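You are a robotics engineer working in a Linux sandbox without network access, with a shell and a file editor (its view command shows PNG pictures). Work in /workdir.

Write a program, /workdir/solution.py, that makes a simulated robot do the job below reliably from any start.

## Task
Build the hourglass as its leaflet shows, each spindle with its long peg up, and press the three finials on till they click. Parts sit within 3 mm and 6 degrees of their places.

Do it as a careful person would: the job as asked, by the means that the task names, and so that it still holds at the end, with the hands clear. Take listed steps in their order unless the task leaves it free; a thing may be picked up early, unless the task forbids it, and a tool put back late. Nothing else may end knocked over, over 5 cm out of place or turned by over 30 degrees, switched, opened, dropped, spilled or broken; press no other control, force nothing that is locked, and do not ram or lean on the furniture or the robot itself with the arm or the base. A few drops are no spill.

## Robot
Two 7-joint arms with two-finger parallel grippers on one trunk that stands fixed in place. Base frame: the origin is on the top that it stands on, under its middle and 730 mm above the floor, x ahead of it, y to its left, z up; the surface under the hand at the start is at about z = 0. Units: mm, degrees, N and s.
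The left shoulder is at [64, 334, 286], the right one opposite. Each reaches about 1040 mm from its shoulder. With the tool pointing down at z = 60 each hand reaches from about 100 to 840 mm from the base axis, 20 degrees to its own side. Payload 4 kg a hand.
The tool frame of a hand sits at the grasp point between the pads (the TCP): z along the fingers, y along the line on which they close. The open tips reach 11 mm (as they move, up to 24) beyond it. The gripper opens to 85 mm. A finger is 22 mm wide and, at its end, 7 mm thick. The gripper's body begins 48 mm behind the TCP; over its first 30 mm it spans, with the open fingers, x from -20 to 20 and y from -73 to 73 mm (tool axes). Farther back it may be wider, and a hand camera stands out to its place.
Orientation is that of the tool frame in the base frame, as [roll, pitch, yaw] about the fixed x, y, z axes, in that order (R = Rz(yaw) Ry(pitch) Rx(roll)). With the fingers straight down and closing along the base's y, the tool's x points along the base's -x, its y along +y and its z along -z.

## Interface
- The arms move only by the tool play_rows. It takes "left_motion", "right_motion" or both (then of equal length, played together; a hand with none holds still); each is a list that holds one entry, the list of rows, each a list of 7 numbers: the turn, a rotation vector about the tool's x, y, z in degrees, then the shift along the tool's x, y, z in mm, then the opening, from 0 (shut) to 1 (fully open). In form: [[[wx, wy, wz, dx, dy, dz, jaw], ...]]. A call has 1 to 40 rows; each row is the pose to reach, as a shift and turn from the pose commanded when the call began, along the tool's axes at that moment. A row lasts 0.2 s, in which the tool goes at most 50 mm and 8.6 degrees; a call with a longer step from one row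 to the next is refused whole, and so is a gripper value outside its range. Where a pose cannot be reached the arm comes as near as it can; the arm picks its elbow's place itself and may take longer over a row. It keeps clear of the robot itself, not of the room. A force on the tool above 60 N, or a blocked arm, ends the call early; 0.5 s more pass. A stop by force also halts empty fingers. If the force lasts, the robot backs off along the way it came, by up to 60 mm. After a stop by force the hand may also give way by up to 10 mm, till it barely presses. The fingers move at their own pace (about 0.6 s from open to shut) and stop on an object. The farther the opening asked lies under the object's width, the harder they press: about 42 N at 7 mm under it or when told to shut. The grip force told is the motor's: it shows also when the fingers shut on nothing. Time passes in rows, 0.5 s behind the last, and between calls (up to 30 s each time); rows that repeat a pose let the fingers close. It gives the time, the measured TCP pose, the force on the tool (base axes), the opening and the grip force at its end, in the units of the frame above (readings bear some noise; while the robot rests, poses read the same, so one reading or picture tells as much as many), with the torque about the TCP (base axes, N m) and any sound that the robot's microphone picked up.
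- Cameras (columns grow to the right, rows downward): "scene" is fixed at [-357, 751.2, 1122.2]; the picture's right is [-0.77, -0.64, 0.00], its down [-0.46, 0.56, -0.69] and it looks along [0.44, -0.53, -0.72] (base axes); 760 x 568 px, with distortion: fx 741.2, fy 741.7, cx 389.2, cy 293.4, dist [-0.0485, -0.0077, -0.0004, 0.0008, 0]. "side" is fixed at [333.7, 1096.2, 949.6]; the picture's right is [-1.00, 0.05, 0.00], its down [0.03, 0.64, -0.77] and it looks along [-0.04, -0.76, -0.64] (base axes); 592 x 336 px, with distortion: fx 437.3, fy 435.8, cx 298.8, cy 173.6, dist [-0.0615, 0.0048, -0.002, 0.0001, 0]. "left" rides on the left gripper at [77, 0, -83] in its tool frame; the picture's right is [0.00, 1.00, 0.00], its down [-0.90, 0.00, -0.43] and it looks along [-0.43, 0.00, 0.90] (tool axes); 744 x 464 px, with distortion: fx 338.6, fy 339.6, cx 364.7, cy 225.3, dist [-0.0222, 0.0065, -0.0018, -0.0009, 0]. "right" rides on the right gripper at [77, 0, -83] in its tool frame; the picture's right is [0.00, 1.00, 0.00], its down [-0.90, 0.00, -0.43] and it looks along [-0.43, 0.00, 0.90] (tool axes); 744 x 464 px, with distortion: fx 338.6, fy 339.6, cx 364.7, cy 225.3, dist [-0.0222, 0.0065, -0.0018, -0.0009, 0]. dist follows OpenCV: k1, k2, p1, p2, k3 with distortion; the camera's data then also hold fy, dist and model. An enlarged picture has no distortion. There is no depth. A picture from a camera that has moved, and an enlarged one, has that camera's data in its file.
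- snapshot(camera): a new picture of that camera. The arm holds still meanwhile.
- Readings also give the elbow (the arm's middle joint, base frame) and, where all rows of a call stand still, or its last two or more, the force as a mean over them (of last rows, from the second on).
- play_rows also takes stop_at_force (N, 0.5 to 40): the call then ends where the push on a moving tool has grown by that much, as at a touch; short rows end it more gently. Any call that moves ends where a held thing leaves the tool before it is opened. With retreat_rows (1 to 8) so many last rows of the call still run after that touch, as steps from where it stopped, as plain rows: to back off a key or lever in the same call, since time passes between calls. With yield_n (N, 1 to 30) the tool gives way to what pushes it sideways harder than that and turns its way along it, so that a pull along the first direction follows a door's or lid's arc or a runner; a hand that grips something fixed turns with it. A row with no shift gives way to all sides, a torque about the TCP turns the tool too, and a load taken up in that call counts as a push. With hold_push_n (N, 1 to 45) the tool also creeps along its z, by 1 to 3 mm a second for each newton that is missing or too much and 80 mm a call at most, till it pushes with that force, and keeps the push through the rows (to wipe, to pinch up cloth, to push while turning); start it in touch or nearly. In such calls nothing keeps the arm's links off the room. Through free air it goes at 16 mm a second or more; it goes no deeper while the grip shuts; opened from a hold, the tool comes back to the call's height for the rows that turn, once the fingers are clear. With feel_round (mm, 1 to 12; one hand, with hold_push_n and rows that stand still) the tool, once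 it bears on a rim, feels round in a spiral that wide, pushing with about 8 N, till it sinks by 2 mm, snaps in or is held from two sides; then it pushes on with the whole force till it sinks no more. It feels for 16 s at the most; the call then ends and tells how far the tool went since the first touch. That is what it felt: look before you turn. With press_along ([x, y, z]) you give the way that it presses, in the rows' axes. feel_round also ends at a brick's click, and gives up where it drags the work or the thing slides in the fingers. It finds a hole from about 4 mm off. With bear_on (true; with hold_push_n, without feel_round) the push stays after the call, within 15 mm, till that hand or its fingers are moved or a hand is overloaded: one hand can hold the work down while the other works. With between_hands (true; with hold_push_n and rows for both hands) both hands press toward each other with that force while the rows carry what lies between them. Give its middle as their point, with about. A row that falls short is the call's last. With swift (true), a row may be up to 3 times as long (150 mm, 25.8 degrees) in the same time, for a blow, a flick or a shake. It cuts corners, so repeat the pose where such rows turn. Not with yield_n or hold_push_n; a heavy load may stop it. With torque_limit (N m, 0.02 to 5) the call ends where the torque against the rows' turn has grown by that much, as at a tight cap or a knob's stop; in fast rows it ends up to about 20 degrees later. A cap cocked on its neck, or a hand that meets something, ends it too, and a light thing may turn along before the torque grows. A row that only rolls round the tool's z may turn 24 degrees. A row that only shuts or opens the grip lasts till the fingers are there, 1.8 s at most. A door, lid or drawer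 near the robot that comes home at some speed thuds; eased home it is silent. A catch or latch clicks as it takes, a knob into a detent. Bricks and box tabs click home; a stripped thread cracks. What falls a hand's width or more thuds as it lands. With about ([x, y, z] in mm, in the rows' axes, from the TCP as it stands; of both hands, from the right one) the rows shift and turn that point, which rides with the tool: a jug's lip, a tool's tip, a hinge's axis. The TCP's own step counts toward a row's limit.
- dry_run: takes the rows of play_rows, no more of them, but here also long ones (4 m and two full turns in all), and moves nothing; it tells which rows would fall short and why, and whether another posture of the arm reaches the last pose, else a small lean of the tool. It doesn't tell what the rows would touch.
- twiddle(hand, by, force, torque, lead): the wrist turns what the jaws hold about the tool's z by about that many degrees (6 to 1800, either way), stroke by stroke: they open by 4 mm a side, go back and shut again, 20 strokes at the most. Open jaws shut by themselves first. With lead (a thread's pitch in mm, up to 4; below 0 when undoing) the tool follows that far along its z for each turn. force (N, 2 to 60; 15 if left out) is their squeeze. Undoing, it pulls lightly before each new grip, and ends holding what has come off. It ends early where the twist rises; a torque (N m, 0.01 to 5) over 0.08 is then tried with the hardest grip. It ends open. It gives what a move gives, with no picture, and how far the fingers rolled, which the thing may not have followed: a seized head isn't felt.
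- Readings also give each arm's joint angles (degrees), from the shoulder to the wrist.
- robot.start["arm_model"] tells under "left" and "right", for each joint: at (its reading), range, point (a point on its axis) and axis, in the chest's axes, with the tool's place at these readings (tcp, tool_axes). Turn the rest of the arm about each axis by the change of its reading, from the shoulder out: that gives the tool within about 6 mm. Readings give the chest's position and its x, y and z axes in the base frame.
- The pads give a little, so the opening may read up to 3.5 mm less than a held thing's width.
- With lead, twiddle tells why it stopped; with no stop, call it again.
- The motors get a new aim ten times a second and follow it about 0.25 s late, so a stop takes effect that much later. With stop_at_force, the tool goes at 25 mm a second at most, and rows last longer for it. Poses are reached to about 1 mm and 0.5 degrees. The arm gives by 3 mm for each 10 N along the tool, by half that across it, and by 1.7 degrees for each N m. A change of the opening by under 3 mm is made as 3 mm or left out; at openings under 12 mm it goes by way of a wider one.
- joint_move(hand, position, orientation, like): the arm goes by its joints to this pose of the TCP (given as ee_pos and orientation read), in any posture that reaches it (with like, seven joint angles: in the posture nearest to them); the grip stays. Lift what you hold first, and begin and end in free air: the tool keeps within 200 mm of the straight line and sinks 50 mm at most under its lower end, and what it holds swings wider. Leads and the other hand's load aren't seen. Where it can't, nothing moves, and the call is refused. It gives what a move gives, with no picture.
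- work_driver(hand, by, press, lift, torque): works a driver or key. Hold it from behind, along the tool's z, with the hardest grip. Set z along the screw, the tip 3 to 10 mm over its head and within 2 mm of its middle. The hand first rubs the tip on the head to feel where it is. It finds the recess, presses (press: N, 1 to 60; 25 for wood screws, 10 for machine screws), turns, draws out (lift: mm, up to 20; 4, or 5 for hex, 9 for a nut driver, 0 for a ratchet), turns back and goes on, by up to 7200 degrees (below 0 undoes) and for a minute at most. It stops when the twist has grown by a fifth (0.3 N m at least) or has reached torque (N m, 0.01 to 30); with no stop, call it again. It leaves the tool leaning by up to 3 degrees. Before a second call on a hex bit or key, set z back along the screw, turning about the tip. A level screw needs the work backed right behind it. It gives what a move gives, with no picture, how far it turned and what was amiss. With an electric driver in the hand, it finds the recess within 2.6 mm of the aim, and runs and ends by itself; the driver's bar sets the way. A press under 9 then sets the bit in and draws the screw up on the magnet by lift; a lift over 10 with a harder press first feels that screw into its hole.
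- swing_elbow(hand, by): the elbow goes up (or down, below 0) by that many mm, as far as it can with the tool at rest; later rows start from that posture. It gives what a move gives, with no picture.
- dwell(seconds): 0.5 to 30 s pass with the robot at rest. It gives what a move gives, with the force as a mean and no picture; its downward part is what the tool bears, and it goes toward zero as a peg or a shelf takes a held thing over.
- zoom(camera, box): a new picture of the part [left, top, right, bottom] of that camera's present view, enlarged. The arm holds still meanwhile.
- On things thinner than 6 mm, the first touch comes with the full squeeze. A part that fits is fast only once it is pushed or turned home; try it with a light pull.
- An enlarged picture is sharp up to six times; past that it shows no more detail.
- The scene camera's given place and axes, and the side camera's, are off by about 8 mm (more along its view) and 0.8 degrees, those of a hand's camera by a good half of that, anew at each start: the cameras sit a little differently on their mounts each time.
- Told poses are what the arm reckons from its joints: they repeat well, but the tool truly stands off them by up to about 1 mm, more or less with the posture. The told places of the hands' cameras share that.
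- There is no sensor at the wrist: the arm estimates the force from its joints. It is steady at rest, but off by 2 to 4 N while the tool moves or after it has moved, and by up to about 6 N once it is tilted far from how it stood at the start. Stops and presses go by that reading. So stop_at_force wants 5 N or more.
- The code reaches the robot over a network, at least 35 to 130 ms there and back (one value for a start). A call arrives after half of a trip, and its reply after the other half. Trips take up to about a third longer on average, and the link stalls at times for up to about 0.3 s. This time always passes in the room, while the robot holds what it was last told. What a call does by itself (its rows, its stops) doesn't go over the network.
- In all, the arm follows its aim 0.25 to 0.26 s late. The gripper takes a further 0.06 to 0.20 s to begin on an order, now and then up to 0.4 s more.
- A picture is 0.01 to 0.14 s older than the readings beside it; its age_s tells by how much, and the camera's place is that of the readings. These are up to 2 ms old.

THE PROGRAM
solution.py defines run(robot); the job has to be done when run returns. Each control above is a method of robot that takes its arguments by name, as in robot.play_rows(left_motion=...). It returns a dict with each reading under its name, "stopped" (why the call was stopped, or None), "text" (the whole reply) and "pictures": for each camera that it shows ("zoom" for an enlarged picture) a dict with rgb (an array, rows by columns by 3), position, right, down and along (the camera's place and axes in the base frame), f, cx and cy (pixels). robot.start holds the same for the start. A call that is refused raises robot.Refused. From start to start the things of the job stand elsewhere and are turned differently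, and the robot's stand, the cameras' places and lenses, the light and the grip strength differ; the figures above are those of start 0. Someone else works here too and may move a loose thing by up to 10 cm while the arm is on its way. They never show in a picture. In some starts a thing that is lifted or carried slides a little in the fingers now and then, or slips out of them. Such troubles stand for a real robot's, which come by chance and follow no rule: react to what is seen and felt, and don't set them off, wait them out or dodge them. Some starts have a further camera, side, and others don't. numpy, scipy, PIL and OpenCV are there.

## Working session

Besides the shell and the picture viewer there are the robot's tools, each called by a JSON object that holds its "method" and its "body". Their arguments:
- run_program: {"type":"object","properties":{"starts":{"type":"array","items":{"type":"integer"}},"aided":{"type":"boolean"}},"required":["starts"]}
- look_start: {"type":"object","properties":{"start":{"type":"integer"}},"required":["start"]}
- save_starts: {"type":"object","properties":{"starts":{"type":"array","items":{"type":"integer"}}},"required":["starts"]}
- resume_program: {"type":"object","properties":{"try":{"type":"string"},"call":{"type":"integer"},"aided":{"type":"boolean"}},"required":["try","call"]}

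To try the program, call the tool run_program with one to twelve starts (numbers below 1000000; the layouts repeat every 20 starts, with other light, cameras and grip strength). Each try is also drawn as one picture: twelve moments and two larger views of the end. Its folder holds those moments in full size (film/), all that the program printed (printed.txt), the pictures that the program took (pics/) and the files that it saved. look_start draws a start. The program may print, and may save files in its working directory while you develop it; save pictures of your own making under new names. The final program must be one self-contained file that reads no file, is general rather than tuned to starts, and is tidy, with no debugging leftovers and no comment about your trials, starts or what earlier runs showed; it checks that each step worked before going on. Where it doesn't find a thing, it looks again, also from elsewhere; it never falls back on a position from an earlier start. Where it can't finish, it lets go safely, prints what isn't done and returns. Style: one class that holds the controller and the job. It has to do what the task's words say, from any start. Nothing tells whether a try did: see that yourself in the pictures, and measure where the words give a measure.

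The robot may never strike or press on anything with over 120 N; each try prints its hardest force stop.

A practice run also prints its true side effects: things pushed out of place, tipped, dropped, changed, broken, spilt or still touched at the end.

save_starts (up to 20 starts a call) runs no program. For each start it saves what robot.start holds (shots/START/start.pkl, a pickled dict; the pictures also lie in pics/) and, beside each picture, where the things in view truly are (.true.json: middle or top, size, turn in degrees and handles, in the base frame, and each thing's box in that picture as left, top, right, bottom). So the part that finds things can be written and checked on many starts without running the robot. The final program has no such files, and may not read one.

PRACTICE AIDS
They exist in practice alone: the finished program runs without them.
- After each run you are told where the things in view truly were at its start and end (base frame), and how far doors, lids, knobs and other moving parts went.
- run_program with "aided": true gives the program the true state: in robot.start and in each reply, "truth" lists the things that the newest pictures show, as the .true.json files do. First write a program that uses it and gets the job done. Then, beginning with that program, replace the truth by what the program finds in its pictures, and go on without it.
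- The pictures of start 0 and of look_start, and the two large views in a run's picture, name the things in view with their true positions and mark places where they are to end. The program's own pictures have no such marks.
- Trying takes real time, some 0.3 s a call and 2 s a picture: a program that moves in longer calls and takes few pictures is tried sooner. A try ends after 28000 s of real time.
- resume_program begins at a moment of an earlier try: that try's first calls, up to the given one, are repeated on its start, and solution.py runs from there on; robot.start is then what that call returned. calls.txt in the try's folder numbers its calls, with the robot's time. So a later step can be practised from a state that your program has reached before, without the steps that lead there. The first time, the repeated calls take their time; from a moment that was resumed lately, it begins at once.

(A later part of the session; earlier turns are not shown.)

```bash
cd /workdir && sed -n 10,24p src/15_shapes.py; cat src/22_fit.py src/30_motion.py
```

```text
           (5.2, 41.5), (5.7, 43.7), (7.3, 45.3), (8.3, 47), (8.3, 48.6), (7.5, 50.2), (6, 51.6), (8.9, 53.7),
           (8.9, 69.8), (4.9, 69.8)]
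BULB = [(3.4, 72.1), (8.4, 77.6), (14.7, 84.2), (20.7, 93.5), (25.5, 104.3), (26.9, 112), (25.7, 120.1), (22.2, 127.3),
        (14, 133.7), (13.8, 143), (12.9, 144), (0, 144)]
MOULDING = [(60.6, -14), (61.2, -11), (60.7, -8.2), (59.7, -6.6), (58.1, -5.4), (59.2, -2.4), (57.6, 0)]
PROFILES = {  # radius and height, from the middle of the underside round to the middle of the upper side
    'foot': [(0, 4), (56.3, 4.2), (59.1, 5.9), *np.add(MOULDING, [0, FOOT_FACE]), (20.1, 22), (19.1, 21),
             (19.1, 17.1), (0, 17)],
    'top': [(0, 0), (58, 0), *np.add(MOULDING, [0, TOP_FACE]), (20, 16), (13.7, 18), (13.8, 27), (12.5, 30.8), (0, 32)],
    'seat': [(0, 0), (17.8, 0), (18.8, 0.8), (18.9, 14), (15.4, 14), (14.4, 12.9), (14.5, 5), (0, 5)],
    'glass': mirrored(BULB, 72),
    'sand': [(0, 9.5), (12.2, 9.5), (21.2, 17.5), (24.2, 23.4), (25.7, 32.3), (0, 44.6)],
    'spindle': [(0, -81), (3.6, -81), (4.9, -79.9), *mirrored(TURNING, 0), (4.9, 94.4), (3.4, 95.7), (0, 95.7)],
    'finial': [(0, 0), (10, 0), (10.7, 0.5), (10.9, 9.1), (8.7, 10.5), (9.7, 13), (10.2, 16), (9.3, 19.8), (7.2, 22.9),
               (3.6, 24.8), (0, 25)],


def visible_edges(view, bodies, screens):
    """The edges of bodies (kind, pose) that neither they nor the screens hide."""
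    eye = view.pose[:3, 3]
    shapes = [(shape, pose @ place) for kind, pose in bodies
              for shape, place in [(kind, np.eye(4))] + DETAILS.get(kind, [])]
    points, across, outward = (np.concatenate(column) for column in zip(*(edges_of(*shape, eye) for shape in shapes)))
    ways = (points + 0.4 * outward)[:, None] + unit(eye - points)[:, None] * (0.08 * np.arange(3, 50)[:, None] ** 2)
    shown = in_picture(view, project(view, points))
    for kind, pose in bodies + screens:
        shown[shown] = ~within(OPAQUE.get(kind, kind), pose, ways[shown]).any(1)
    for _, pose, size in view.fingers:
        start, ends = ((place - pose[:3, 3]) @ pose[:3, :3] for place in (eye, points))
        shares = (np.array([[[-1]], [[1]]]) * size[:3] - start) / (ends - start + 1e-9)
        shown &= shares.min(0).max(1) > np.minimum(shares.max(0).min(1), 1)
    return points[shown], across[shown]


def nearest_steps(view, points, across, reach):
    """How far across each edge the picture shows a step in shade, and how well that step suits."""
    pixel = np.linalg.norm(points - view.pose[:3, 3], axis=1).mean() / view.lens[0, 0]
    blur = max(pixel, reach / 3, 0.2)
    reach = max(reach, pixel)
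    offsets = np.arange(-(count := int(5 * reach / blur) + 6), count + 1) * blur / 2
    along = np.cross(across, unit(points - view.pose[:3, 3]))
    lines = points[:, None] + across[:, None] * offsets[:, None]
    shades = cv2.blur(view.shades, (size := 2 * int(0.5 * blur / pixel + 0.4) + 1, size))
    samples = sum(cv2.remap(shades, project(view, lines + side * along[:, None]).astype(np.float32), None,
                            cv2.INTER_LINEAR, borderMode=cv2.BORDER_REPLICATE) for side in (-0.5, 0, 0.5)) / 3
    slope = np.linalg.norm(gaussian_filter1d(samples, 1.5, axis=1, order=1) * [6, 6, 4], axis=2)
    before, here, after = slope[:, :-2], slope[:, 1:-1], slope[:, 2:]
    places = offsets[1:-1] + blur / 2 * summit(before, here, after)
    faint = 0.04 + 2 * np.quantile(slope, 0.3)
    peaks = (here >= before) & (here > after)
    suits = peaks * here ** 2 / (here ** 2 + faint ** 2) * np.exp(-(places / reach) ** 2 / 2)
    best = (suits * here ** 0.5).argmax(1)[:, None]
    return np.take_along_axis(places, best, 1)[:, 0], np.take_along_axis(suits, best, 1)[:, 0]


def nudge(frame, twist):
    """The move of a shift and a turn that are given in a frame."""
    return frame @ pose_of(twist[:3], turn(twist[3:])) @ np.linalg.inv(frame)


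def effects_of(frame, view, points, across):
    """How far points go across their edges for each shift and turn of a body in its frame, and of the camera."""
    def effects(axes):
        return np.c_[across @ axes[:3, :3], np.radians(np.cross(points - axes[:3, 3], across)) @ axes[:3, :3]]

    return np.hstack([effects(frame), -effects(view.pose)])


def corrected(view, change):
    """A view with its camera shifted and turned on its mount."""
    return SimpleNamespace(**vars(view) | {'pose': view.pose @ nudge(np.eye(4), change)})


def settle(change, spread, effects, misses, weights):
    """A least squares step: the change that mends the misses and keeps within its spread."""
    weighted = (effects * spread).T * weights
    normal = weighted @ effects * spread + np.eye(12)
    return change + spread * np.linalg.solve(normal, weighted @ misses - change / spread)


def fit_bodies(views, bodies, pose, slack, screens=(), reach=3.0, frame=None):
    """Moves bodies (kind, place within the pose) as one till their edges lie on those of the views.

    slack: how far they may shift along, and turn about, the axes of the frame (the base's axes at the first body's
    centre, if none is given). The views tell the same of their camera.
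    Gives the new pose, the camera's correction, and the count and the share of the edges that were found.
    """
    frame = pose_of(centre_of(bodies[0][0], pose @ bodies[0][1])) if frame is None else frame
    change = np.zeros(12)
    for reach in np.r_[np.geomspace(reach, 0.5, 5), 0.5, 0.5]:
        moved, rows = nudge(frame, change[:6]) @ pose, []
        for view in (corrected(view, change[6:]) for view in views):
            points, across = visible_edges(view, [(kind, moved @ place) for kind, place in bodies], list(screens))
            if len(points) < 15:
                return SimpleNamespace(pose=pose, correction=np.zeros(6), count=0, share=0.0)
            rows.append((effects_of(frame, view, points, across), *nearest_steps(view, points, across, reach)))
        effects, misses, found = map(np.concatenate, zip(*rows))
        weights = found / reach ** 2 * min(TRUSTED * len(views) / len(found), 1)
        change = settle(change, np.r_[slack, views[0].slack], effects, misses, weights)
    pose = nudge(frame, change[:6]) @ pose
    return SimpleNamespace(pose=pose, correction=change[6:], count=len(found), share=found.mean())


def fit_part(views, kind, pose, *arguments, **options):
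    """The fit of one part, with the evidence that it is there: above zero, it is."""
    fit = fit_bodies(views, [(kind, np.eye(4))], pose, *arguments, **options)
    fit.kind, fit.evidence = kind, (fit.share - LEAST_SHARE[kind]) * fit.count / len(views)
    return fit


def fit_camera(views, kind, poses):
    """The fit of a camera's correction to views of a part on the table, given the pose that each view suggests."""
    frame, slack, rows = pose_of(poses[0][:3, 3]), (20, 20, 0.02, 0.02, 0.02, 4), []
    for view, pose in zip(views, poses):
        points, across, _ = edges_of(kind, poses[0], view.pose[:3, 3])
        misses = ((carry_over(pose @ np.linalg.inv(poses[0]), points) - points) * across).sum(1)
        rows.append((effects_of(frame, view, points, across), misses, np.full(len(points), 10 / len(points))))
    change = settle(np.zeros(12), np.r_[slack, CAMERA_SLACK], *map(np.concatenate, zip(*rows)))
    pose, correction = nudge(frame, change[:6]) @ poses[0], change[6:]
    for reach in (4, 3, 2):
        moved = [corrected(view, correction) for view in views]
        pose = turned_to_holes(moved[0], kind, pose) if kind in DISCS else pose
        fit = fit_part(moved, kind, at_rest(kind, pose), slack, reach=reach)
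        pose, correction = fit.pose, correction + fit.correction
    fit.correction = correction
    return fit

class HourglassBuilder:
    """Finds the parts, moves the arms and puts the hourglass together.

    A move or a check that fails raises RuntimeError; the step is then taken up again from where things stand.
    """

    def __init__(self, robot):
        self.robot = robot
        self.state = dict(robot.start)
        chest = np.array(self.state['chest position'])
        self.arms = {hand: arm_from_model(self.state['arm_model'][hand], chest) for hand in HANDS}
        self.jaw = dict.fromkeys(HANDS, JAW_SPAN)
        self.load = dict.fromkeys(HANDS)
        self.parts, self.serial = [], itertools.count(1)
        self.last_seen, self.clicks, self.setbacks, self.vain_searches, self.foot_confirmed = {}, 0, 0, 0, False
        self.cradle, self.bumps, self.cloud, self.clutter = [], [], np.zeros((0, 3)), None
        self.ground, (self.walls, self.sills, self.farthest) = 0, np.zeros((3, len(HEADINGS)))
        pictures = robot.start['pictures']
        self.mount = {hand: np.linalg.inv(self.tool(hand)) @ camera_pose(pictures[hand]) for hand in HANDS}
        self.correction = {}
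        self.random = np.random.default_rng(0)

    # ------------------------------------------------------------------------------------ readings

    def call(self, control, **arguments):
        """Calls a control of the robot, keeps its readings, and notices clicks and lost parts."""
        reply = getattr(self.robot, control)(**arguments)
        self.state.update(reply)
        self.clicks += bool(re.search('heard:.*(snap|click)', reply['text']))
        for hand, load in self.load.items():
            if load and (self.width(hand) < 4 or f'({hand} hand): the held thing left' in (reply['stopped'] or '')):
                self.load[hand], load.part.pose = None, self.tool(hand) @ load.pose
                self.strike_off(load.part)
                raise RuntimeError(f'the {load.kind} has slipped out of the {hand} hand')
        return reply

    def tool(self, hand):
        rotation = Rotation.from_euler('xyz', self.state[hand + '_orientation'], degrees=True).as_matrix()
        return pose_of(self.state[hand + '_ee_pos'], rotation)

    def posture(self, hand):
        return np.array(self.state[hand + '_joint angles'])

    def width(self, hand):
        return self.state[hand + '_width']

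    # --------------------------------------------------------------------------------- bookkeeping

    def note(self, kind, pose):
        """Enters a part. It gets a place when it is built in."""
        name = f'{kind} {next(self.serial)}'
        part = SimpleNamespace(kind=kind, name=name, pose=pose, place=None, stray=False, clicked=False)
        self.parts.append(part)
        if kind == 'foot':
            part.place = np.eye(4)
        if kind == 'spindle' and abs(pose[2, 3] - CRADLE_HEIGHT) < 1e-3:
            self.cradle.append(block('cradle', [-25, -68, 0], [25, 68, 17],
                                     pose_of(pose[:3, 3] * [1, 1, 0], axes_from(UP, np.cross(pose[:3, 2], UP)))))
        return part

    def strike_off(self, part):
        self.parts = [other for other in self.parts if other is not part]
        self.last_seen[part.kind] = centre_of(part.kind, part.pose)

    def missing(self):
        return [kind for kind, count in COUNTS.items() if sum(part.kind == kind for part in self.parts) < count]

    def built(self):
        return [part for part in self.parts if part.place is not None]

    def part_at(self, place):
        return next((part for part in self.built() if np.allclose(part.place, place)), None)

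    def foot(self):
        return self.part_at(np.eye(4))

    def move_assembly(self, pose):
        for part in self.built():
            part.pose = pose @ part.place

    # ------------------------------------------------------------------------------- keeping clear

    def distance_to_walls(self, points):
        """How far points lie inside the room, as far as that is known along each heading."""
        reach, heights = points[..., :2] @ HEADINGS.T, points[..., 2]
        beside, over = (self.sills - reach).min(-1), np.maximum(SILL_LOW - heights, heights - SILL_HIGH)
        return np.minimum((self.walls - reach).min(-1), np.hypot(np.maximum(beside, 0), np.maximum(over, 0)))

    def trunk(self):
        """The parts of the robot that don't move: the camera stand and the base of each arm."""
        pole = pose_of([10, 0, 85], turn([0, -14, 0]))
        solids = [cylinder('stand', np.eye(4), 50, 0, 70), block('stand', [-105, -28, 55], [86, 28, 102]),
                  cylinder('stand', pole, 26, 0, 650), cylinder('stand', pole, 110, 650, 950)]
        for hand, arm in self.arms.items():
            solids += [cylinder(hand, pose_of(arm.shoulder), *bulk) for bulk in ((50, -286, -70), (64, -70, 50))]
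        return solids

    def solids(self):
        """Everything that stands still, as cylinders and blocks."""
        held = [load.part.name for load in self.load.values() if load]
        parts = [cylinder(part.name, part.pose, *bulk) for part in self.parts if part.name not in held
                 for bulk in BULK[part.kind]]
        table = block('table', [-2000, -2000, -100], [2000, 2000, self.ground])
        return [table] + self.trunk() + parts + self.cradle + self.bumps

    def room_at(self, spots, part):
        """How far spots lie from the walls and from all that stands on the table, other than this part."""
        gaps = [distance_to_solid(spots, solid) for solid in self.solids()[1:] if solid[0] != part.name]
        if self.clutter:
            gaps.append(self.clutter.query(spots)[0])
        return np.min(gaps + [self.distance_to_walls(spots)], 0)

    def balls(self, hand, postures, opening, load):
        """The moving part of an arm as balls: centres, radii, and which of them are finger tips or the held part."""
        tools, places, _ = forward(self.arms[hand], postures)
        shoulder, elbow, wrist = places[:, 1, None], places[:, 3, None], places[:, 5, None]
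        links = np.concatenate([shoulder + (elbow - shoulder) * np.linspace(0.3, 1, 6)[:, None],
                                elbow + (wrist - elbow) * np.linspace(0.2, 1, 5)[:, None]], 1)
        local, tips = hand_balls(opening or (GRIP[load.kind][0] if load else 0), load)
        centres = np.concatenate([links, local[:, :3] @ tools[:, :3, :3].transpose(0, 2, 1) + tools[:, None, :3, 3]], 1)
        radii = np.r_[50, 50, 50, 52, 56, 58, 54, 48, 44, 48, 52, local[:, 3]]
        return centres, radii, np.r_[np.zeros(links.shape[1], bool), tips]

    def arm_now(self, hand):
        centres, radii, _ = self.balls(hand, self.posture(hand), self.jaw[hand], self.load[hand])
        return centres[0], radii

    def clearance(self, hand, postures, opening, load, touch=(), other=None):
        """The least gap for each posture. Tips may touch the things named; other: balls of the other arm."""
        centres, radii, tips = self.balls(hand, postures, opening, load)
        least = (self.distance_to_walls(centres) - radii).min(1)
        for solid in self.solids():
            if not (load and solid[0] == load.part.name):
                some = ~tips if solid[0] in touch else slice(8 if solid[0] == hand else 0, None)
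                least = np.minimum(least, (distance_to_solid(centres[:, some], solid) - radii[some]).min(1))
        if self.clutter:
            least = np.minimum(least, (self.clutter.query(centres, distance_upper_bound=120)[0] - radii).min(1) - 8)
        own = np.linalg.norm(centres[:, 12:, None] - centres[:, None, :3], axis=3) - radii[12:, None] - radii[:3]
        least = np.minimum(least, own.min((1, 2)) - 25)
        if other is not None:
            least = np.minimum(least, gaps_to_balls(centres, radii, *other))
        return least

    # ------------------------------------------------------------------------------------ planning

    def plan(self, hand, strokes, opening, load=None, touch=(), costs=0.0, other=None, least=3.0):
        """Chooses among strokes, each a list of tool poses, and finds the postures for it.

        Returns None if no stroke is both within reach and clear. After setbacks it tries other and tighter ones.
        """
        if not len(strokes):
            return None
        arm, strokes, daring = self.arms[hand], np.array(strokes), min(self.setbacks, 6)
        least, costs = least - daring, costs + self.random.uniform(0, 15 * daring, len(strokes))
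        postures, index = rough_postures(arm, strokes[:, -1])
        keep = joint_room(arm, postures).min(1) > -5
        postures, index = postures[keep], index[keep]
        track, cost = np.zeros((len(index), 0, 7)), costs[index]
        for step in reversed(range(strokes.shape[1])):
            if not len(index):
                return None
            postures, arrived = follow(arm, postures, strokes[index, step])
            track = np.concatenate([postures[:, None], track], 1)
            keep = arrived & (joint_room(arm, postures) > [8, 5, 8, 3, 8, 5, 8]).all(1)
            postures, index, track, cost = postures[keep], index[keep], track[keep], cost[keep]
        if not len(index):
            return None
        cost = cost + np.max([awkwardness(arm, track[:, step]) for step in range(track.shape[1])], 0)
        cost += np.abs(track[:, 0] - self.posture(hand)) @ [0.12, 0.12, 0.12, 0.05, 0.08, 0.08, 0.04]
        cost += np.maximum(620 - forward(arm, track[:, -1])[1][:, 3, 2], 0) / 8
        best = None
        for batch in np.array_split(np.argsort(cost), 1 + len(cost) // 150):
            if best and best.cost < cost[batch[0]]:
                break
            gaps = self.clearance(hand, track[batch].reshape(-1, 7), opening, load, touch, other)
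            gaps = gaps.reshape(len(batch), -1)
            total = cost[batch] + 2.5 * np.maximum(30 - gaps.min(1), 0) + 2 * np.maximum(30 - gaps[:, 0], 0)
            total[(gaps.min(1) < least) | (gaps[:, 0] < least + 6)] = np.inf
            pick = np.argmin(total)
            if total[pick] < (best.cost if best else np.inf):
                chosen = batch[pick]
                best = SimpleNamespace(hand=hand, cost=total[pick], poses=strokes[index[chosen]], track=track[chosen],
                                       opening=opening, load=load)
        return best

    def detours(self, hand, start, goal, trees):
        """Stacks of postures to go round by: right above the way, then ever farther off it and off the ways found."""
        arm = self.arms[hand]
        line = np.tile(np.linspace(start, goal, 5), (5, 1))
        raised = forward(arm, line)[0]
        raised[:, 2, 3] += np.repeat([30, 60, 100, 150, 220], 5)
        postures, arrived = follow(arm, line, raised, 8)
        yield postures[arrived]
        for spread in (8, 15, 25, 40, 60):
            yield start + (goal - start) * self.random.uniform(0, 1, (120, 1)) + self.random.normal(0, spread, (120, 7))
            reached = [way[-1] for way in min(trees, key=len)]
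            yield self.random.choice(reached, 120) + self.random.normal(0, spread / 2, (120, 7))

    def route(self, hand, goal, margin):
        """Postures that lead to the goal along clear straight lines in joint space, or None."""
        arm, start, other = self.arms[hand], self.posture(hand), self.arm_now(OTHER[hand])

        def gaps(postures):
            return self.clearance(hand, postures, self.jaw[hand], self.load[hand], other=other)

        ends = np.array([start, goal])
        at_ends = gaps(ends)

        def clear(a, b):
            line = np.linspace(a, b, 2 + int(np.abs(b - a) @ [1, 1, 0.8, 0.8, 0.5, 0.5, 0.2] / 3))
            wanted = np.minimum(margin, (at_ends - 3 + np.abs(line[:, None] - ends).max(2) * margin / 50).min(1))
            return all((gaps(line[some]) >= wanted[some]).all() for some in (slice(None, None, 6), slice(None)))

        def length(*way):
            return np.linalg.norm(np.diff(way, axis=0) * [1, 1, 1, 1, 0.7, 0.7, 0.3], axis=1).sum()

        def reach(tree, via):
            nearest = sorted(tree[1:], key=lambda way: length(way[-1], via))[:2]
            return next((way + [via] for way in tree[:1] + nearest if clear(way[-1], via)), None)

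        if clear(start, goal):
            return [goal]
        trees = [[start]], [[goal]]
        for vias in self.detours(hand, start, goal, trees):
            vias = vias[joint_room(arm, vias).min(1) > 6]
            vias = vias[gaps(vias) > margin + 5] if len(vias) else vias
            for via in sorted(vias, key=lambda via: length(start, via, goal))[:25]:
                leaving, arriving = (reach(tree, via) for tree in trees)
                if leaving and arriving:
                    return leaving[1:] + arriving[-2::-1]
                for tree, way in zip(trees, (leaving, arriving)):
                    tree += [way] if way else []
        return None

    # -------------------------------------------------------------------------------------- moving

    def joint_move(self, hand, posture):
        tool = forward(self.arms[hand], posture)[0][0]
        angles = Rotation.from_matrix(tool[:3, :3]).as_euler('xyz', degrees=True)
        return self.call('joint_move', hand=hand, position=tool[:3, 3].tolist(), orientation=angles.tolist(),
                         like=posture.tolist())

    def hop(self, hand, goal, depth=0):
        """A straight move in joint space, in pieces so short that the tool hardly leaves its chord."""
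        start = self.posture(hand)
        places = forward(self.arms[hand], np.linspace(start, goal, 11))[0][:, :3, 3]
        bulge = np.linalg.norm(places - np.linspace(places[0], places[-1], 11), axis=1).max()
        if depth > 3 or (bulge < 90 and places[:, 2].min() > places[[0, -1], 2].min() - 30):
            with contextlib.suppress(self.robot.Refused):
                if self.joint_move(hand, goal)['stopped']:
                    self.back_off(hand, start)
                return
            if depth > 2:
                raise RuntimeError(f'the {hand} arm refuses its way')
        self.hop(hand, (start + goal) / 2, depth + 1)
        self.hop(hand, goal, depth + 1)

    def back_off(self, hand, posture):
        """Takes a blocked arm back the way it came. What it met high up is a fixture, to keep clear of."""
        if self.tool(hand)[2, 3] > 300:
            self.bumps.append(cylinder('bump', self.tool(hand), 60, -130, 20))
        with contextlib.suppress(self.robot.Refused):
            self.joint_move(hand, posture)
        raise RuntimeError(f'the {hand} arm was blocked')

    def swept_by(self, plan):
        centres, radii, _ = self.balls(plan.hand, plan.track, plan.opening, plan.load)
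        return centres.reshape(-1, 3), np.tile(radii, len(centres))

    def in_the_way(self, plan):
        """Whether the other arm stands in the way of a planned stroke."""
        centres, radii = self.arm_now(OTHER[plan.hand])
        return gaps_to_balls(centres[None], radii, *self.swept_by(plan))[0] < 45

    def park(self, hand, keep_off=None):
        """Raises an arm to a resting place on its own side."""
        sideways = np.sign(self.arms[hand].shoulder[1]) * np.array([100, 200, 300, 430, 580])
        spots = list(itertools.product((150, 240, 330, 440), sideways, (400, 520, 640)))
        poses = [[pose_of(spot, axes_from(-UP, x))] for spot in spots for x in ([1, 0, 0], [0, 1, 0], [0, -1, 0])]
        costs = np.repeat([abs(abs(y) - 430) / 10 for _, y, _ in spots], 3)
        other = self.arm_now(OTHER[hand])
        if keep_off is not None:
            other = np.r_[other[0], keep_off[0]], np.r_[other[1], keep_off[1] + 25]
        plan = self.plan(hand, poses, self.jaw[hand], self.load[hand], costs=costs, other=other, least=10)
        if not plan:
            raise RuntimeError(f'there is no resting place for the {hand} arm')
        self.travel(plan, make_room=False)

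    def travel(self, plan, make_room=True):
        """Brings an arm to the start of a planned stroke; the other arm makes room."""
        hand = plan.hand
        if make_room and self.in_the_way(plan):
            self.park(OTHER[hand], self.swept_by(plan))
        way = self.route(hand, plan.track[0], 25)
        if not way and make_room:
            sweep = np.r_[np.linspace(self.posture(hand), plan.track[0], 6), plan.track]
            self.park(OTHER[hand], self.swept_by(SimpleNamespace(**vars(plan) | {'track': sweep})))
            way = self.route(hand, plan.track[0], 25)
        way = way or self.route(hand, plan.track[0], 12)
        if not way:
            raise RuntimeError(f'there is no clear way for the {hand} arm')
        for posture in way:
            self.hop(hand, posture)

    def slide(self, hand, goal=None, pace=30.0, opening=None, wait=0, **options):
        """Moves the tool along a straight line, by pace mm a row, and sets the fingers."""
        if opening is not None:
            self.jaw[hand] = opening
        shift, twist = np.zeros((2, 3)) if goal is None else gap_between(self.tool(hand), goal)
        count = int(np.clip(np.ceil(max(np.linalg.norm(shift) / pace, np.linalg.norm(twist) / 6)), 1, 40 - wait))
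        shares = np.minimum(np.arange(1, count + wait + 1) / count, 1)
        rows = [[*(twist * share).tolist(), *(shift * share).tolist(), self.jaw[hand] / JAW_SPAN] for share in shares]
        return self.call('play_rows', **{hand + '_motion': [rows]}, **options)

    def rise(self, hand, by):
        self.slide(hand, shifted(self.tool(hand), UP * by), pace=15)

    def lower(self, hand, goal, above, beyond=0.0):
        """Lines the tool up above a goal and lowers it till it is there or touches. Returns the height left."""
        for height, pace in ((above, 5), (above, 5), (-beyond, 3)):
            if self.slide(hand, shifted(goal, UP * height), pace, stop_at_force=10)['stopped']:
                break
        return self.tool(hand)[2, 3] - goal[2, 3]

    def bear_down(self, hand, push, goal=None, **options):
        down = self.tool(hand)[:3, :3].T @ -UP
        self.slide(hand, goal, wait=4, hold_push_n=push, press_along=down.tolist(), **options)
```

```bash
cd /workdir && cat src/40_look.py
```

```text
    # ------------------------------------------------------------------------------------- looking

    def view(self, hand, bodies=None, margin=12):
        """A new view from a hand's camera; given bodies (kind, pose), an enlarged one of them."""
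        if bodies:
            wide, eye = self.robot.start['pictures'][hand], self.tool(hand) @ self.mount[hand]
            size = np.array(np.shape(wide['rgb'])[1::-1])
            points = np.concatenate([carry_over(pose, rings_of(kind)) for kind, pose in bodies])
            pixels = np.clip(project(SimpleNamespace(pose=eye, lens=lens_of(wide)), points), 0, size)
            spare = margin * wide['f'] / np.linalg.norm(points.mean(0) - eye[:3, 3])
            half = size / 2 * np.clip(((np.ptp(pixels, axis=0) + 2 * spare) / size).max(), 0.2, 0.99)
            middle = np.clip((pixels.min(0) + pixels.max(0)) / 2, half, size - half)
            box = np.r_[middle - half, middle + half].astype(int).tolist()
            view = view_of(self.call('zoom', camera=hand, box=box)['pictures']['zoom'])
        else:
            view = view_of(self.call('snapshot', camera=hand)['pictures'][hand])
        view.hand, view.pose, view.slack = hand, self.tool(hand) @ self.mount[hand], CAMERA_SLACK
        view.fingers = [finger for either in HANDS for finger in finger_blocks(self.tool(either), self.width(either))]
        view.balls = [np.concatenate(column) for column in zip(*map(self.arm_now, HANDS))]
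        view.blind = covered_by(view, *view.balls)
        return self.calibrated(view)

    def calibrated(self, view):
        if view.hand in self.correction:
            view = corrected(view, self.correction[view.hand])
            view.slack = CAMERA_SLACK / 1000
        return view

    def in_sight(self, eyes, target):
        """Whether nothing stands between each eye and the target."""
        ways = target + (eyes - target)[:, None] * np.linspace(0.15, 0.9, 30)[:, None]
        clear = np.ones(len(ways), bool)
        for solid in self.solids()[1:]:
            clear &= distance_to_solid(ways, solid).min(1) > 5
        return clear & (self.clutter.query(ways, distance_upper_bound=20)[0].min(1) > 12 if self.clutter else True)

    def watch(self, target, distances, hands, steps=((0, 0, 0),), rolls=range(0, 360, 60), aside=0, earlier=()):
        """Brings a camera to look down at a target, away from earlier eyes, with room for steps in its own axes."""
        ways = [turn([0, 0, angle]) @ turn([0, lean, 0]) @ UP for lean in (10, 25, 42) for angle in range(0, 360, 45)]
        eyes = np.array([target + way * distance for way in ways for distance in distances])
        costs = np.array([angle_between(way, UP) / 2 for way in ways for _ in distances])
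        costs += 100 * ~self.in_sight(eyes, target)
        costs += sum(60 * (np.linalg.norm(eyes - eye, axis=1) < 200) for eye in earlier)
        cameras = [pose_of(eye, axes_from(target - eye, [1, 0, 0]) @ turn([0, 0, roll]) @ turn([-10, aside, 0]))
                   for eye in eyes for roll in rolls]
        plans = [self.plan(hand, [[camera @ pose_of(step) @ np.linalg.inv(self.mount[hand]) for step in steps]
                                  for camera in cameras], JAW_SPAN, costs=np.repeat(costs, len(rolls)), least=10)
                 for hand in hands if not self.load[hand]]
        for plan in sorted(filter(None, plans), key=lambda plan: plan.cost + 40 * self.in_the_way(plan)):
            with contextlib.suppress(RuntimeError):
                self.travel(plan)
                self.slide(plan.hand, opening=JAW_SPAN)
                return plan
        return None

    def scan(self, target, distances, hands=HANDS, earlier=()):
        """Three views of a target from places close together, or none if no camera gets there."""
        plan = self.watch(target, distances, hands, ((45, 0, 0), (0, 0, 0), (0, 45, 0)), earlier=earlier)
        if not plan:
            return []
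        views = [self.view(plan.hand)]
        for pose in plan.poses[1:]:
            self.slide(plan.hand, pose, wait=1)
            views.append(self.view(plan.hand))
        return views

    def recognise(self, views, wanted, slack, near=None, wary=True):
        """The fits of wanted parts to the views, the best first.

        slack: how far they may be off a rest, up and in tilt. wary: passes over what clutter should hide.
        """
        fits, tried = [], []
        for overlap, kind, pose in sightings(views[0], wanted):
            centre = centre_of(kind, pose)
            if near is not None and np.linalg.norm(centre - near) > 140:
                continue
            if wary and self.behind_clutter(views[0], kind, centre):
                continue
            rivals = [rival for rival in tried if np.linalg.norm(centre_of(*rival[:2]) - centre) < 30]
            outdone = len(rivals) > 7 or any(overlap < earlier - 0.15 for _, _, earlier in rivals)
            if outdone or any(other == kind and abs(place[2, 3] - pose[2, 3]) < 1
                              and angle_between(place[:3, 2], pose[:3, 2]) < 25 for other, place, _ in rivals):
                continue
            tried.append((kind, pose, overlap))
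            if kind in DISCS:
                pose = turned_to_holes(views[0], kind, pose)
            fits.append(fit_part(views, kind, pose, (4, 4, *slack, slack[1], 5), self.screens(centre)))
        return sorted((fit for fit in fits if fit.evidence > 0), key=lambda fit: -fit.evidence)

    def screens(self, centre):
        """The built parts that may hide what stands at a place."""
        bodies = [(part.kind, part.pose) for part in self.built()]
        return bodies if len(bodies) > 1 and np.linalg.norm(self.foot().pose[:3, 3] - centre) < 300 else []

    def behind_clutter(self, view, kind, centre):
        """Whether clutter covers a place, so that the part that seems to stand there is a picture on a leaflet."""
        ways = np.linspace([centre, centre], [view.pose[:3, 3], centre + 300 * UP], 60).reshape(-1, 3)
        ways = ways[ways[:, 2] > 2 * centre[2] + BULK[kind][0][0] + 12]
        return bool(self.clutter) and self.clutter.query(ways)[0].min(initial=99) < 9

    # ---------------------------------------------------------------------- finding room and parts

    def fence_in(self):
        """Draws the hands back. Till more is seen, the arms keep to the room that they take up, high over the table."""
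        self.ground = 280
        for hand in HANDS:
            tool = self.tool(hand)
            self.slide(hand, shifted(tool, np.r_[-60 * unit(tool[:2, 3]), 20]), opening=JAW_SPAN)
            self.rise(hand, max(self.ground + 50 - tool[2, 3], 0))
        shoulders = np.array([arm.shoulder for arm in self.arms.values()]), [130, 130]
        centres, radii = (np.concatenate(column) for column in zip(shoulders, *map(self.arm_now, HANDS)))
        reach = centres[:, :2] @ HEADINGS.T + radii[:, None] + 25
        self.walls, self.sills = reach.max(0), reach[centres[:, 2] - radii < SILL_HIGH].max(0)

    def map_room(self, views):
        """Adds what a scan shows to the cloud of things round about. No wall stands nearer than what two scans show."""
        points = 10 * np.unique(np.round(stereo_points(views[1], views[::2]) / 10), axis=0)
        centres, radii = views[1].balls
        keep = (points[:, 2] > -20) & ((np.linalg.norm(points[:, None] - centres, axis=2) - radii).min(1) > 30)
        for solid in self.trunk():
            keep &= distance_to_solid(points, solid) > 50
        self.cloud = np.unique(np.r_[self.cloud, points[keep]], axis=0)
        ranges = np.linalg.norm(points[:, :2] - views[1].pose[:2, 3], axis=1)
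        indoors = keep & (points[:, 2] < SILL_LOW) & (ranges < 800)
        if len(spots := np.unique(points[indoors, :2], axis=0)) > 20:
            reach, self.farthest = np.sort([np.sort(spots @ HEADINGS.T, axis=0)[-20] - 15, self.farthest], axis=0)
            self.walls, self.sills = np.maximum(self.walls, reach), np.maximum(self.sills, reach - SILL_DEPTH)
        self.sort_cloud()

    def review(self, target):
        """Looks afresh at the clutter round a place."""
        if views := self.scan(target, (330, 400, 470)):
            near = np.linalg.norm((self.cloud - target)[:, :2], axis=1) < 150
            self.cloud = self.cloud[~(near & np.all([shows(view, self.cloud) for view in views], 0))]
            self.map_room(views)

    def sort_cloud(self):
        """What stands tall in the cloud, other than the parts, is clutter to keep clear of."""
        for part in self.parts:
            for bulk in BULK[part.kind]:
                blur = np.where(self.cloud[:, 2] < 90, 65, 32)
                self.cloud = self.cloud[distance_to_solid(self.cloud, cylinder('', part.pose, *bulk)) > blur]
        tall = self.cloud[self.cloud[:, 2] > 40]
        if len(tall) > 20:
            self.clutter = cKDTree(tall[cKDTree(tall).query_ball_point(tall, 30, return_length=True) > 12])

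    def unexplored(self, scans):
        """A spot next to clutter that no scan has shown, if there is one."""
        spots = self.clutter.data if self.clutter else np.zeros((0, 3))
        spots = spots[self.distance_to_walls(spots) > 40]
        spots = np.concatenate([spots + step for step in 80 * np.r_[np.eye(3), -np.eye(3)[:2]]])
        spots = spots[(spots[:, 2] < 330) & (np.linalg.norm(spots, axis=1) < 950)]
        for views in scans:
            spots = spots[~np.all([shows(view, spots) for view in views], 0)]
        if len(spots) <= 60:
            return None
        return spots[cKDTree(spots).query_ball_point(spots, 150, return_length=True).argmax()]

    def stations(self, scans):
        """Places to scan, with the hands to do it: below each hand, round the table, then what is left to see."""
        for hand in HANDS:
            yield self.tool(hand)[:3, 3] * [1, 1, 0] + [80, 0, 0], [hand]
        for station in STATIONS:
            yield station, HANDS
        for _ in range(4):
            if (spot := self.unexplored(scans)) is not None:
                yield spot, HANDS

    def take_stock(self, scans):
        """Lists the parts afresh, as they lie before the work begins."""
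        self.parts, self.cradle, self.last_seen = [], [], {}
        usual = {kind: rests[:1] for kind, rests in RESTS.items()}
        fits = [fit for views in scans for fit in self.recognise(list(map(self.calibrated, views)), usual, (0.5, 0.1))]
        for fit in sorted(fits, key=lambda fit: -fit.evidence):
            if fit.kind in self.missing() and not any(overlapping(fit, part) for part in self.parts):
                self.note(fit.kind, at_rest(fit.kind, fit.pose))
        self.sort_cloud()

    def survey(self):
        """Looks over the whole table from high up, calibrates the cameras, and reads the parts' places anew."""
        self.fence_in()
        scans = []
        for target, hands in self.stations(scans):
            if views := self.scan(target, (480, 580, 680), hands):
                scans.append(views)
                self.map_room(views)
        self.ground = 0
        self.take_stock(scans)
        for hand in HANDS:
            self.calibrate(hand)
        self.take_stock(scans)

    def views_round(self, hand, part):
        """Enlarged views of a part, each with the camera turned another way, and the pose that each suggests."""
        for roll, distance, aside in ((0, 170, 15), (90, 280, -20), (180, 170, -15), (270, 280, 20)):
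            if self.watch(centre_of(part.kind, part.pose), (distance, distance + 50), [hand],
                          rolls=(roll - 20, roll, roll + 20), aside=aside):
                self.measure_part(hand, part)
                yield self.view(hand, [(part.kind, part.pose)], 25), part.pose

    def calibrate(self, hand):
        """Finds how a camera sits on its mount, from views of one part all round."""
        home, fits = [330, self.arms[hand].shoulder[1] / 2, 0], []
        dislike = {'foot': 0, 'top': 0, 'spindle': 150, 'seat': 300, 'finial': 400, 'glass': 600}
        for part in sorted(self.parts, key=lambda part: np.linalg.norm(part.pose[:3, 3] - home) + dislike[part.kind]):
            with contextlib.suppress(RuntimeError):
                if len(looks := list(self.views_round(hand, part))) > 2:
                    views, poses = zip(*looks)
                    fits += [fit_camera(views, kind, poses) for kind in (DISCS if part.kind in DISCS else [part.kind])]
            if any(fit.share > 0.68 for fit in fits) or len(fits) > 5:
                break
        if not any(fit.share > 0.55 for fit in fits):
            raise RuntimeError(f'the {hand} camera cannot be calibrated')
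        self.correction[hand] = max(fits, key=lambda fit: fit.share).correction

    def lookouts(self, near):
        """Scans of a place from two sides, then round about it, then over the whole table."""
        for hand in HANDS:
            self.park(hand)
        near, eyes = near * [1, 1, 0], []
        around = [near + 200 * turn([0, 0, angle])[:, 0] for angle in (0, 180, 60, 240, 120, 300)]
        for number, target in enumerate([near, near, *around, near] + list(STATIONS)):
            if views := self.scan(target, (330, 400, 470) if number < 9 else (450, 550), earlier=eyes):
                eyes.append(views[0].pose[:3, 3])
                yield views

    def could_lie(self, fit):
        """Whether a loose part could lie as fitted: on the table or on what is built, and not within another part."""
        floor, centre = carry_over(fit.pose, rings_of(fit.kind))[:, 2].min(), centre_of(fit.kind, fit.pose)
        borne = any(np.linalg.norm(centre[:2] - part.pose[:2, 3]) < 80 for part in self.built())
        return -6 < floor and (floor < 16 or borne) and not any(overlapping(fit, part) for part in self.parts)

    def finds(self, views, kind, near=None):
        """The fits of a loose part of this kind, however it may lie."""
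        floors = (0, FOOT_FACE) + PERCHES.get(kind, ())
        rests = [(floor + height, tilt) for floor in floors for height, tilt in RESTS[kind]]
        first = without(views[0], [part for part in self.parts if SHADES[part.kind] == SHADES[kind]])
        fits = self.recognise([first, *views[1:]], {kind: rests}, (2, 6), near, wary=False)
        return list(filter(self.could_lie, fits))

    def examine(self, find, scan):
        """Looks at a find from further sides, if a camera gets there. Gives the fits to all views, with their merit."""
        views, kind, centre = scan[::2], find.kind, centre_of(find.kind, find.pose)
        for _ in range(2):
            if plan := self.watch(centre, (240, 310, 380), HANDS, earlier=[view.pose[:3, 3] for view in views[1:]]):
                views.append(self.view(plan.hand))
        if len(views) < 3:
            return
        guesses = [find] + [guess for view in views[2:] for guess in self.finds([view], kind, centre)[:5]]
        for guess, resting in itertools.product(guesses, (True, False)):
            pose = at_rest(kind, guess.pose, 3) if resting else guess.pose
            slack = (5, 5, 0.3, 0.1, 0.1, 5) if resting else (5, 5, 5, 10, 10, 5)
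            for reach in (5 if resting else 9, 3):
                pose = (fit := fit_part(views, kind, pose, slack, self.screens(centre), reach)).pose
            crowded = self.clutter and self.clutter.query(centre_of(kind, pose))[0] < BULK[kind][0][0] + 5
            fit.merit = fit.share + 0.04 * resting - 0.1 * bool(crowded)
            if self.could_lie(fit):
                yield fit

    def search(self, kind, place):
        """Finds a missing part, content with less the longer that takes. It may also have fallen into its place."""
        fits, examined = [], []
        for number, views in enumerate(self.lookouts(self.last_seen.pop(kind, np.array([330.0, 0, 0])))):
            if self.foot() and self.in_place(views, kind, place):
                self.note(kind, self.foot().pose @ place).place = place
                return
            enough = np.interp(number, [1, 9], [GOOD_SHARE[kind] - 0.04, LEAST_SHARE[kind] + 0.04])
            for find in self.finds(views, kind) + self.finds(views[::-1], kind):
                repeats = sum(overlapping(find, earlier) for earlier in examined)
                if repeats <= number // 4 and all(fit.merit < enough for fit in fits):
                    examined.append(find)
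                    fits += self.examine(find, views)
            if fits and (fit := max(fits, key=lambda fit: fit.merit)).merit >= enough:
                self.note(kind, at_rest(kind, fit.pose)).stray = True
                return self.sort_cloud()
        self.vain_searches += 1
        raise RuntimeError(f'a {kind} is nowhere to be seen')

    def find_assembly(self):
        """Finds the foot, with all that is built on it, after it has been moved."""
        disc = max((part for part in self.built() if part.kind in DISCS), key=lambda part: part.place[2, 3])
        bodies = [(part.kind, part.place) for part in self.built()]
        for views in self.lookouts(disc.pose[:3, 3]):
            poses = [fit.pose @ spin(angle) @ np.linalg.inv(disc.place) for angle in (0, 120, 240)
                     for fit in self.recognise(views, {disc.kind: [(disc.place[2, 3], 0)]}, (0.5, 0.1))]
            fits = [fit_bodies(views, bodies, pose, (2, 2, 0.5, 0.1, 0.1, 2)) for pose in poses]
            if fits and (fit := max(fits, key=lambda fit: fit.share)).share > 0.55:
                return self.move_assembly(at_rest('foot', fit.pose))
        self.vain_searches += 1
        raise RuntimeError('the foot is nowhere to be seen')

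    # ------------------------------------------------------------------------- measuring close by

    def measure_part(self, hand, part):
        """Measures a loose part below a hand. One that isn't there is struck off."""
        views, centre = [self.view(hand)], centre_of(part.kind, part.pose)
        rest = part.pose[2, 3], angle_between(part.pose[:3, 2], UP)
        fits = self.recognise(views, {part.kind: [rest]}, (0.3, 0.3), centre)
        fits.append(fit_part(views, part.kind, part.pose, (3, 3, 0.3, 0.3, 0.3, 3), self.screens(centre)))
        fits = [fit for fit in fits if fit.share > 0.8 * LEAST_SHARE[part.kind]
                and not any(overlapping(fit, other) for other in self.parts if other is not part)]
        if not fits:
            self.strike_off(part)
            raise RuntimeError(f'the {part.kind} is not where it was')
        fit = max(fits, key=lambda fit: fit.share - np.linalg.norm(centre_of(part.kind, fit.pose) - centre) / 1000)
        part.pose = aligned(part.kind, at_rest(part.kind, fit.pose), part.pose)

    def measure_load(self, hand):
        """Measures how a part sits between the fingers: it may have slid or swung."""
        load = self.load[hand]
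        views = [self.view(hand, [(load.kind, self.tool(hand) @ load.pose)], 15)]
        tool = self.tool(hand)
        pads = tool @ pose_of([0, 0, tip_reach(GRIP[load.kind][0]) - GRIP[load.kind][2]])
        leans = (0, 6, -6) if load.kind == 'glass' else (0,)
        slack = (1.5, 0.6, 2.5, 0.5 + max(leans) / 2, 3, 1 if load.kind == 'top' else 1e-3)

        def best_of(poses, reaches):
            fits = (fit_part(views, load.kind, pose, slack, reach=reach, frame=pads)
                    for pose, reach in itertools.product(poses, reaches))
            return max(fits, key=lambda fit: fit.evidence)

        def slid(sags, swings):
            return [shifted(nudge(pads, [0, 0, 0, lean, swing, 0]) @ tool @ load.pose, -UP * sag)
                    for sag, swing, lean in itertools.product(sags, swings, leans)]

        fit = best_of(slid([0], (0, 5, -5)), (1.2, 3))
        if fit.share < GOOD_SHARE[load.kind]:
            other = best_of(slid((0, -5, 5, 10, 18), (0, 10, -10, 20, -20, 32, -32, 45, -45)), [3])
            fit = other if other.share > fit.share + 0.03 else fit
        if load.kind == 'top':
            for angles in (range(-18, 19, 3), (0, 1, -1)):
                fit = best_of([fit.pose @ spin(angle) for angle in angles], [2])
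        if fit.evidence > 0:
            load.pose = np.linalg.inv(tool) @ fit.pose

    def fit_hosts(self, views, kind, others):
        """The fit of the parts that take a part of this kind. others: further bodies that may hide them."""
        hosts = [(part.kind, part.place) for part in self.built() if part.kind in HOSTS[kind] and part.kind != 'glass']
        others = others + [(part.kind, part.pose) for part in self.built() if part.kind not in HOSTS[kind]]
        return fit_bodies(views, hosts, at_rest('foot', self.foot().pose), (3, 3, 0.5, 0.1, 0.1, 3), others)

    def measure_assembly(self, hand):
        """Measures where the hosts of the held part stand."""
        load = self.load[hand]
        views = [self.view(hand, [(part.kind, part.pose) for part in self.built() if part.kind in HOSTS[load.kind]])]
        fit = self.fit_hosts(views, load.kind, [(load.kind, self.tool(hand) @ load.pose)])
        if fit.share > 0.42:
            self.move_assembly(fit.pose)
        elif not self.foot_confirmed:
            self.find_assembly()
            self.foot_confirmed = True
            raise RuntimeError('the foot had to be looked for')
        self.foot_confirmed = False

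    def in_place(self, views, kind, place):
        """Whether the views show a part of this kind in its place."""
        hosts = self.fit_hosts(views, kind, [(kind, self.foot().pose @ place)])
        others = [(part.kind, hosts.pose @ part.place) for part in self.built()]
        fit = fit_part(views, kind, hosts.pose @ place, (0.5, 0.5, 3, 2, 2, 1 if kind == 'top' else 1e-3), others, 2)
        off = centre_of(kind, fit.pose) - centre_of(kind, hosts.pose @ place)
        return fit.evidence > 0 and np.linalg.norm(off) < 3 and angle_between(fit.pose[:3, 2], UP) < 5
```

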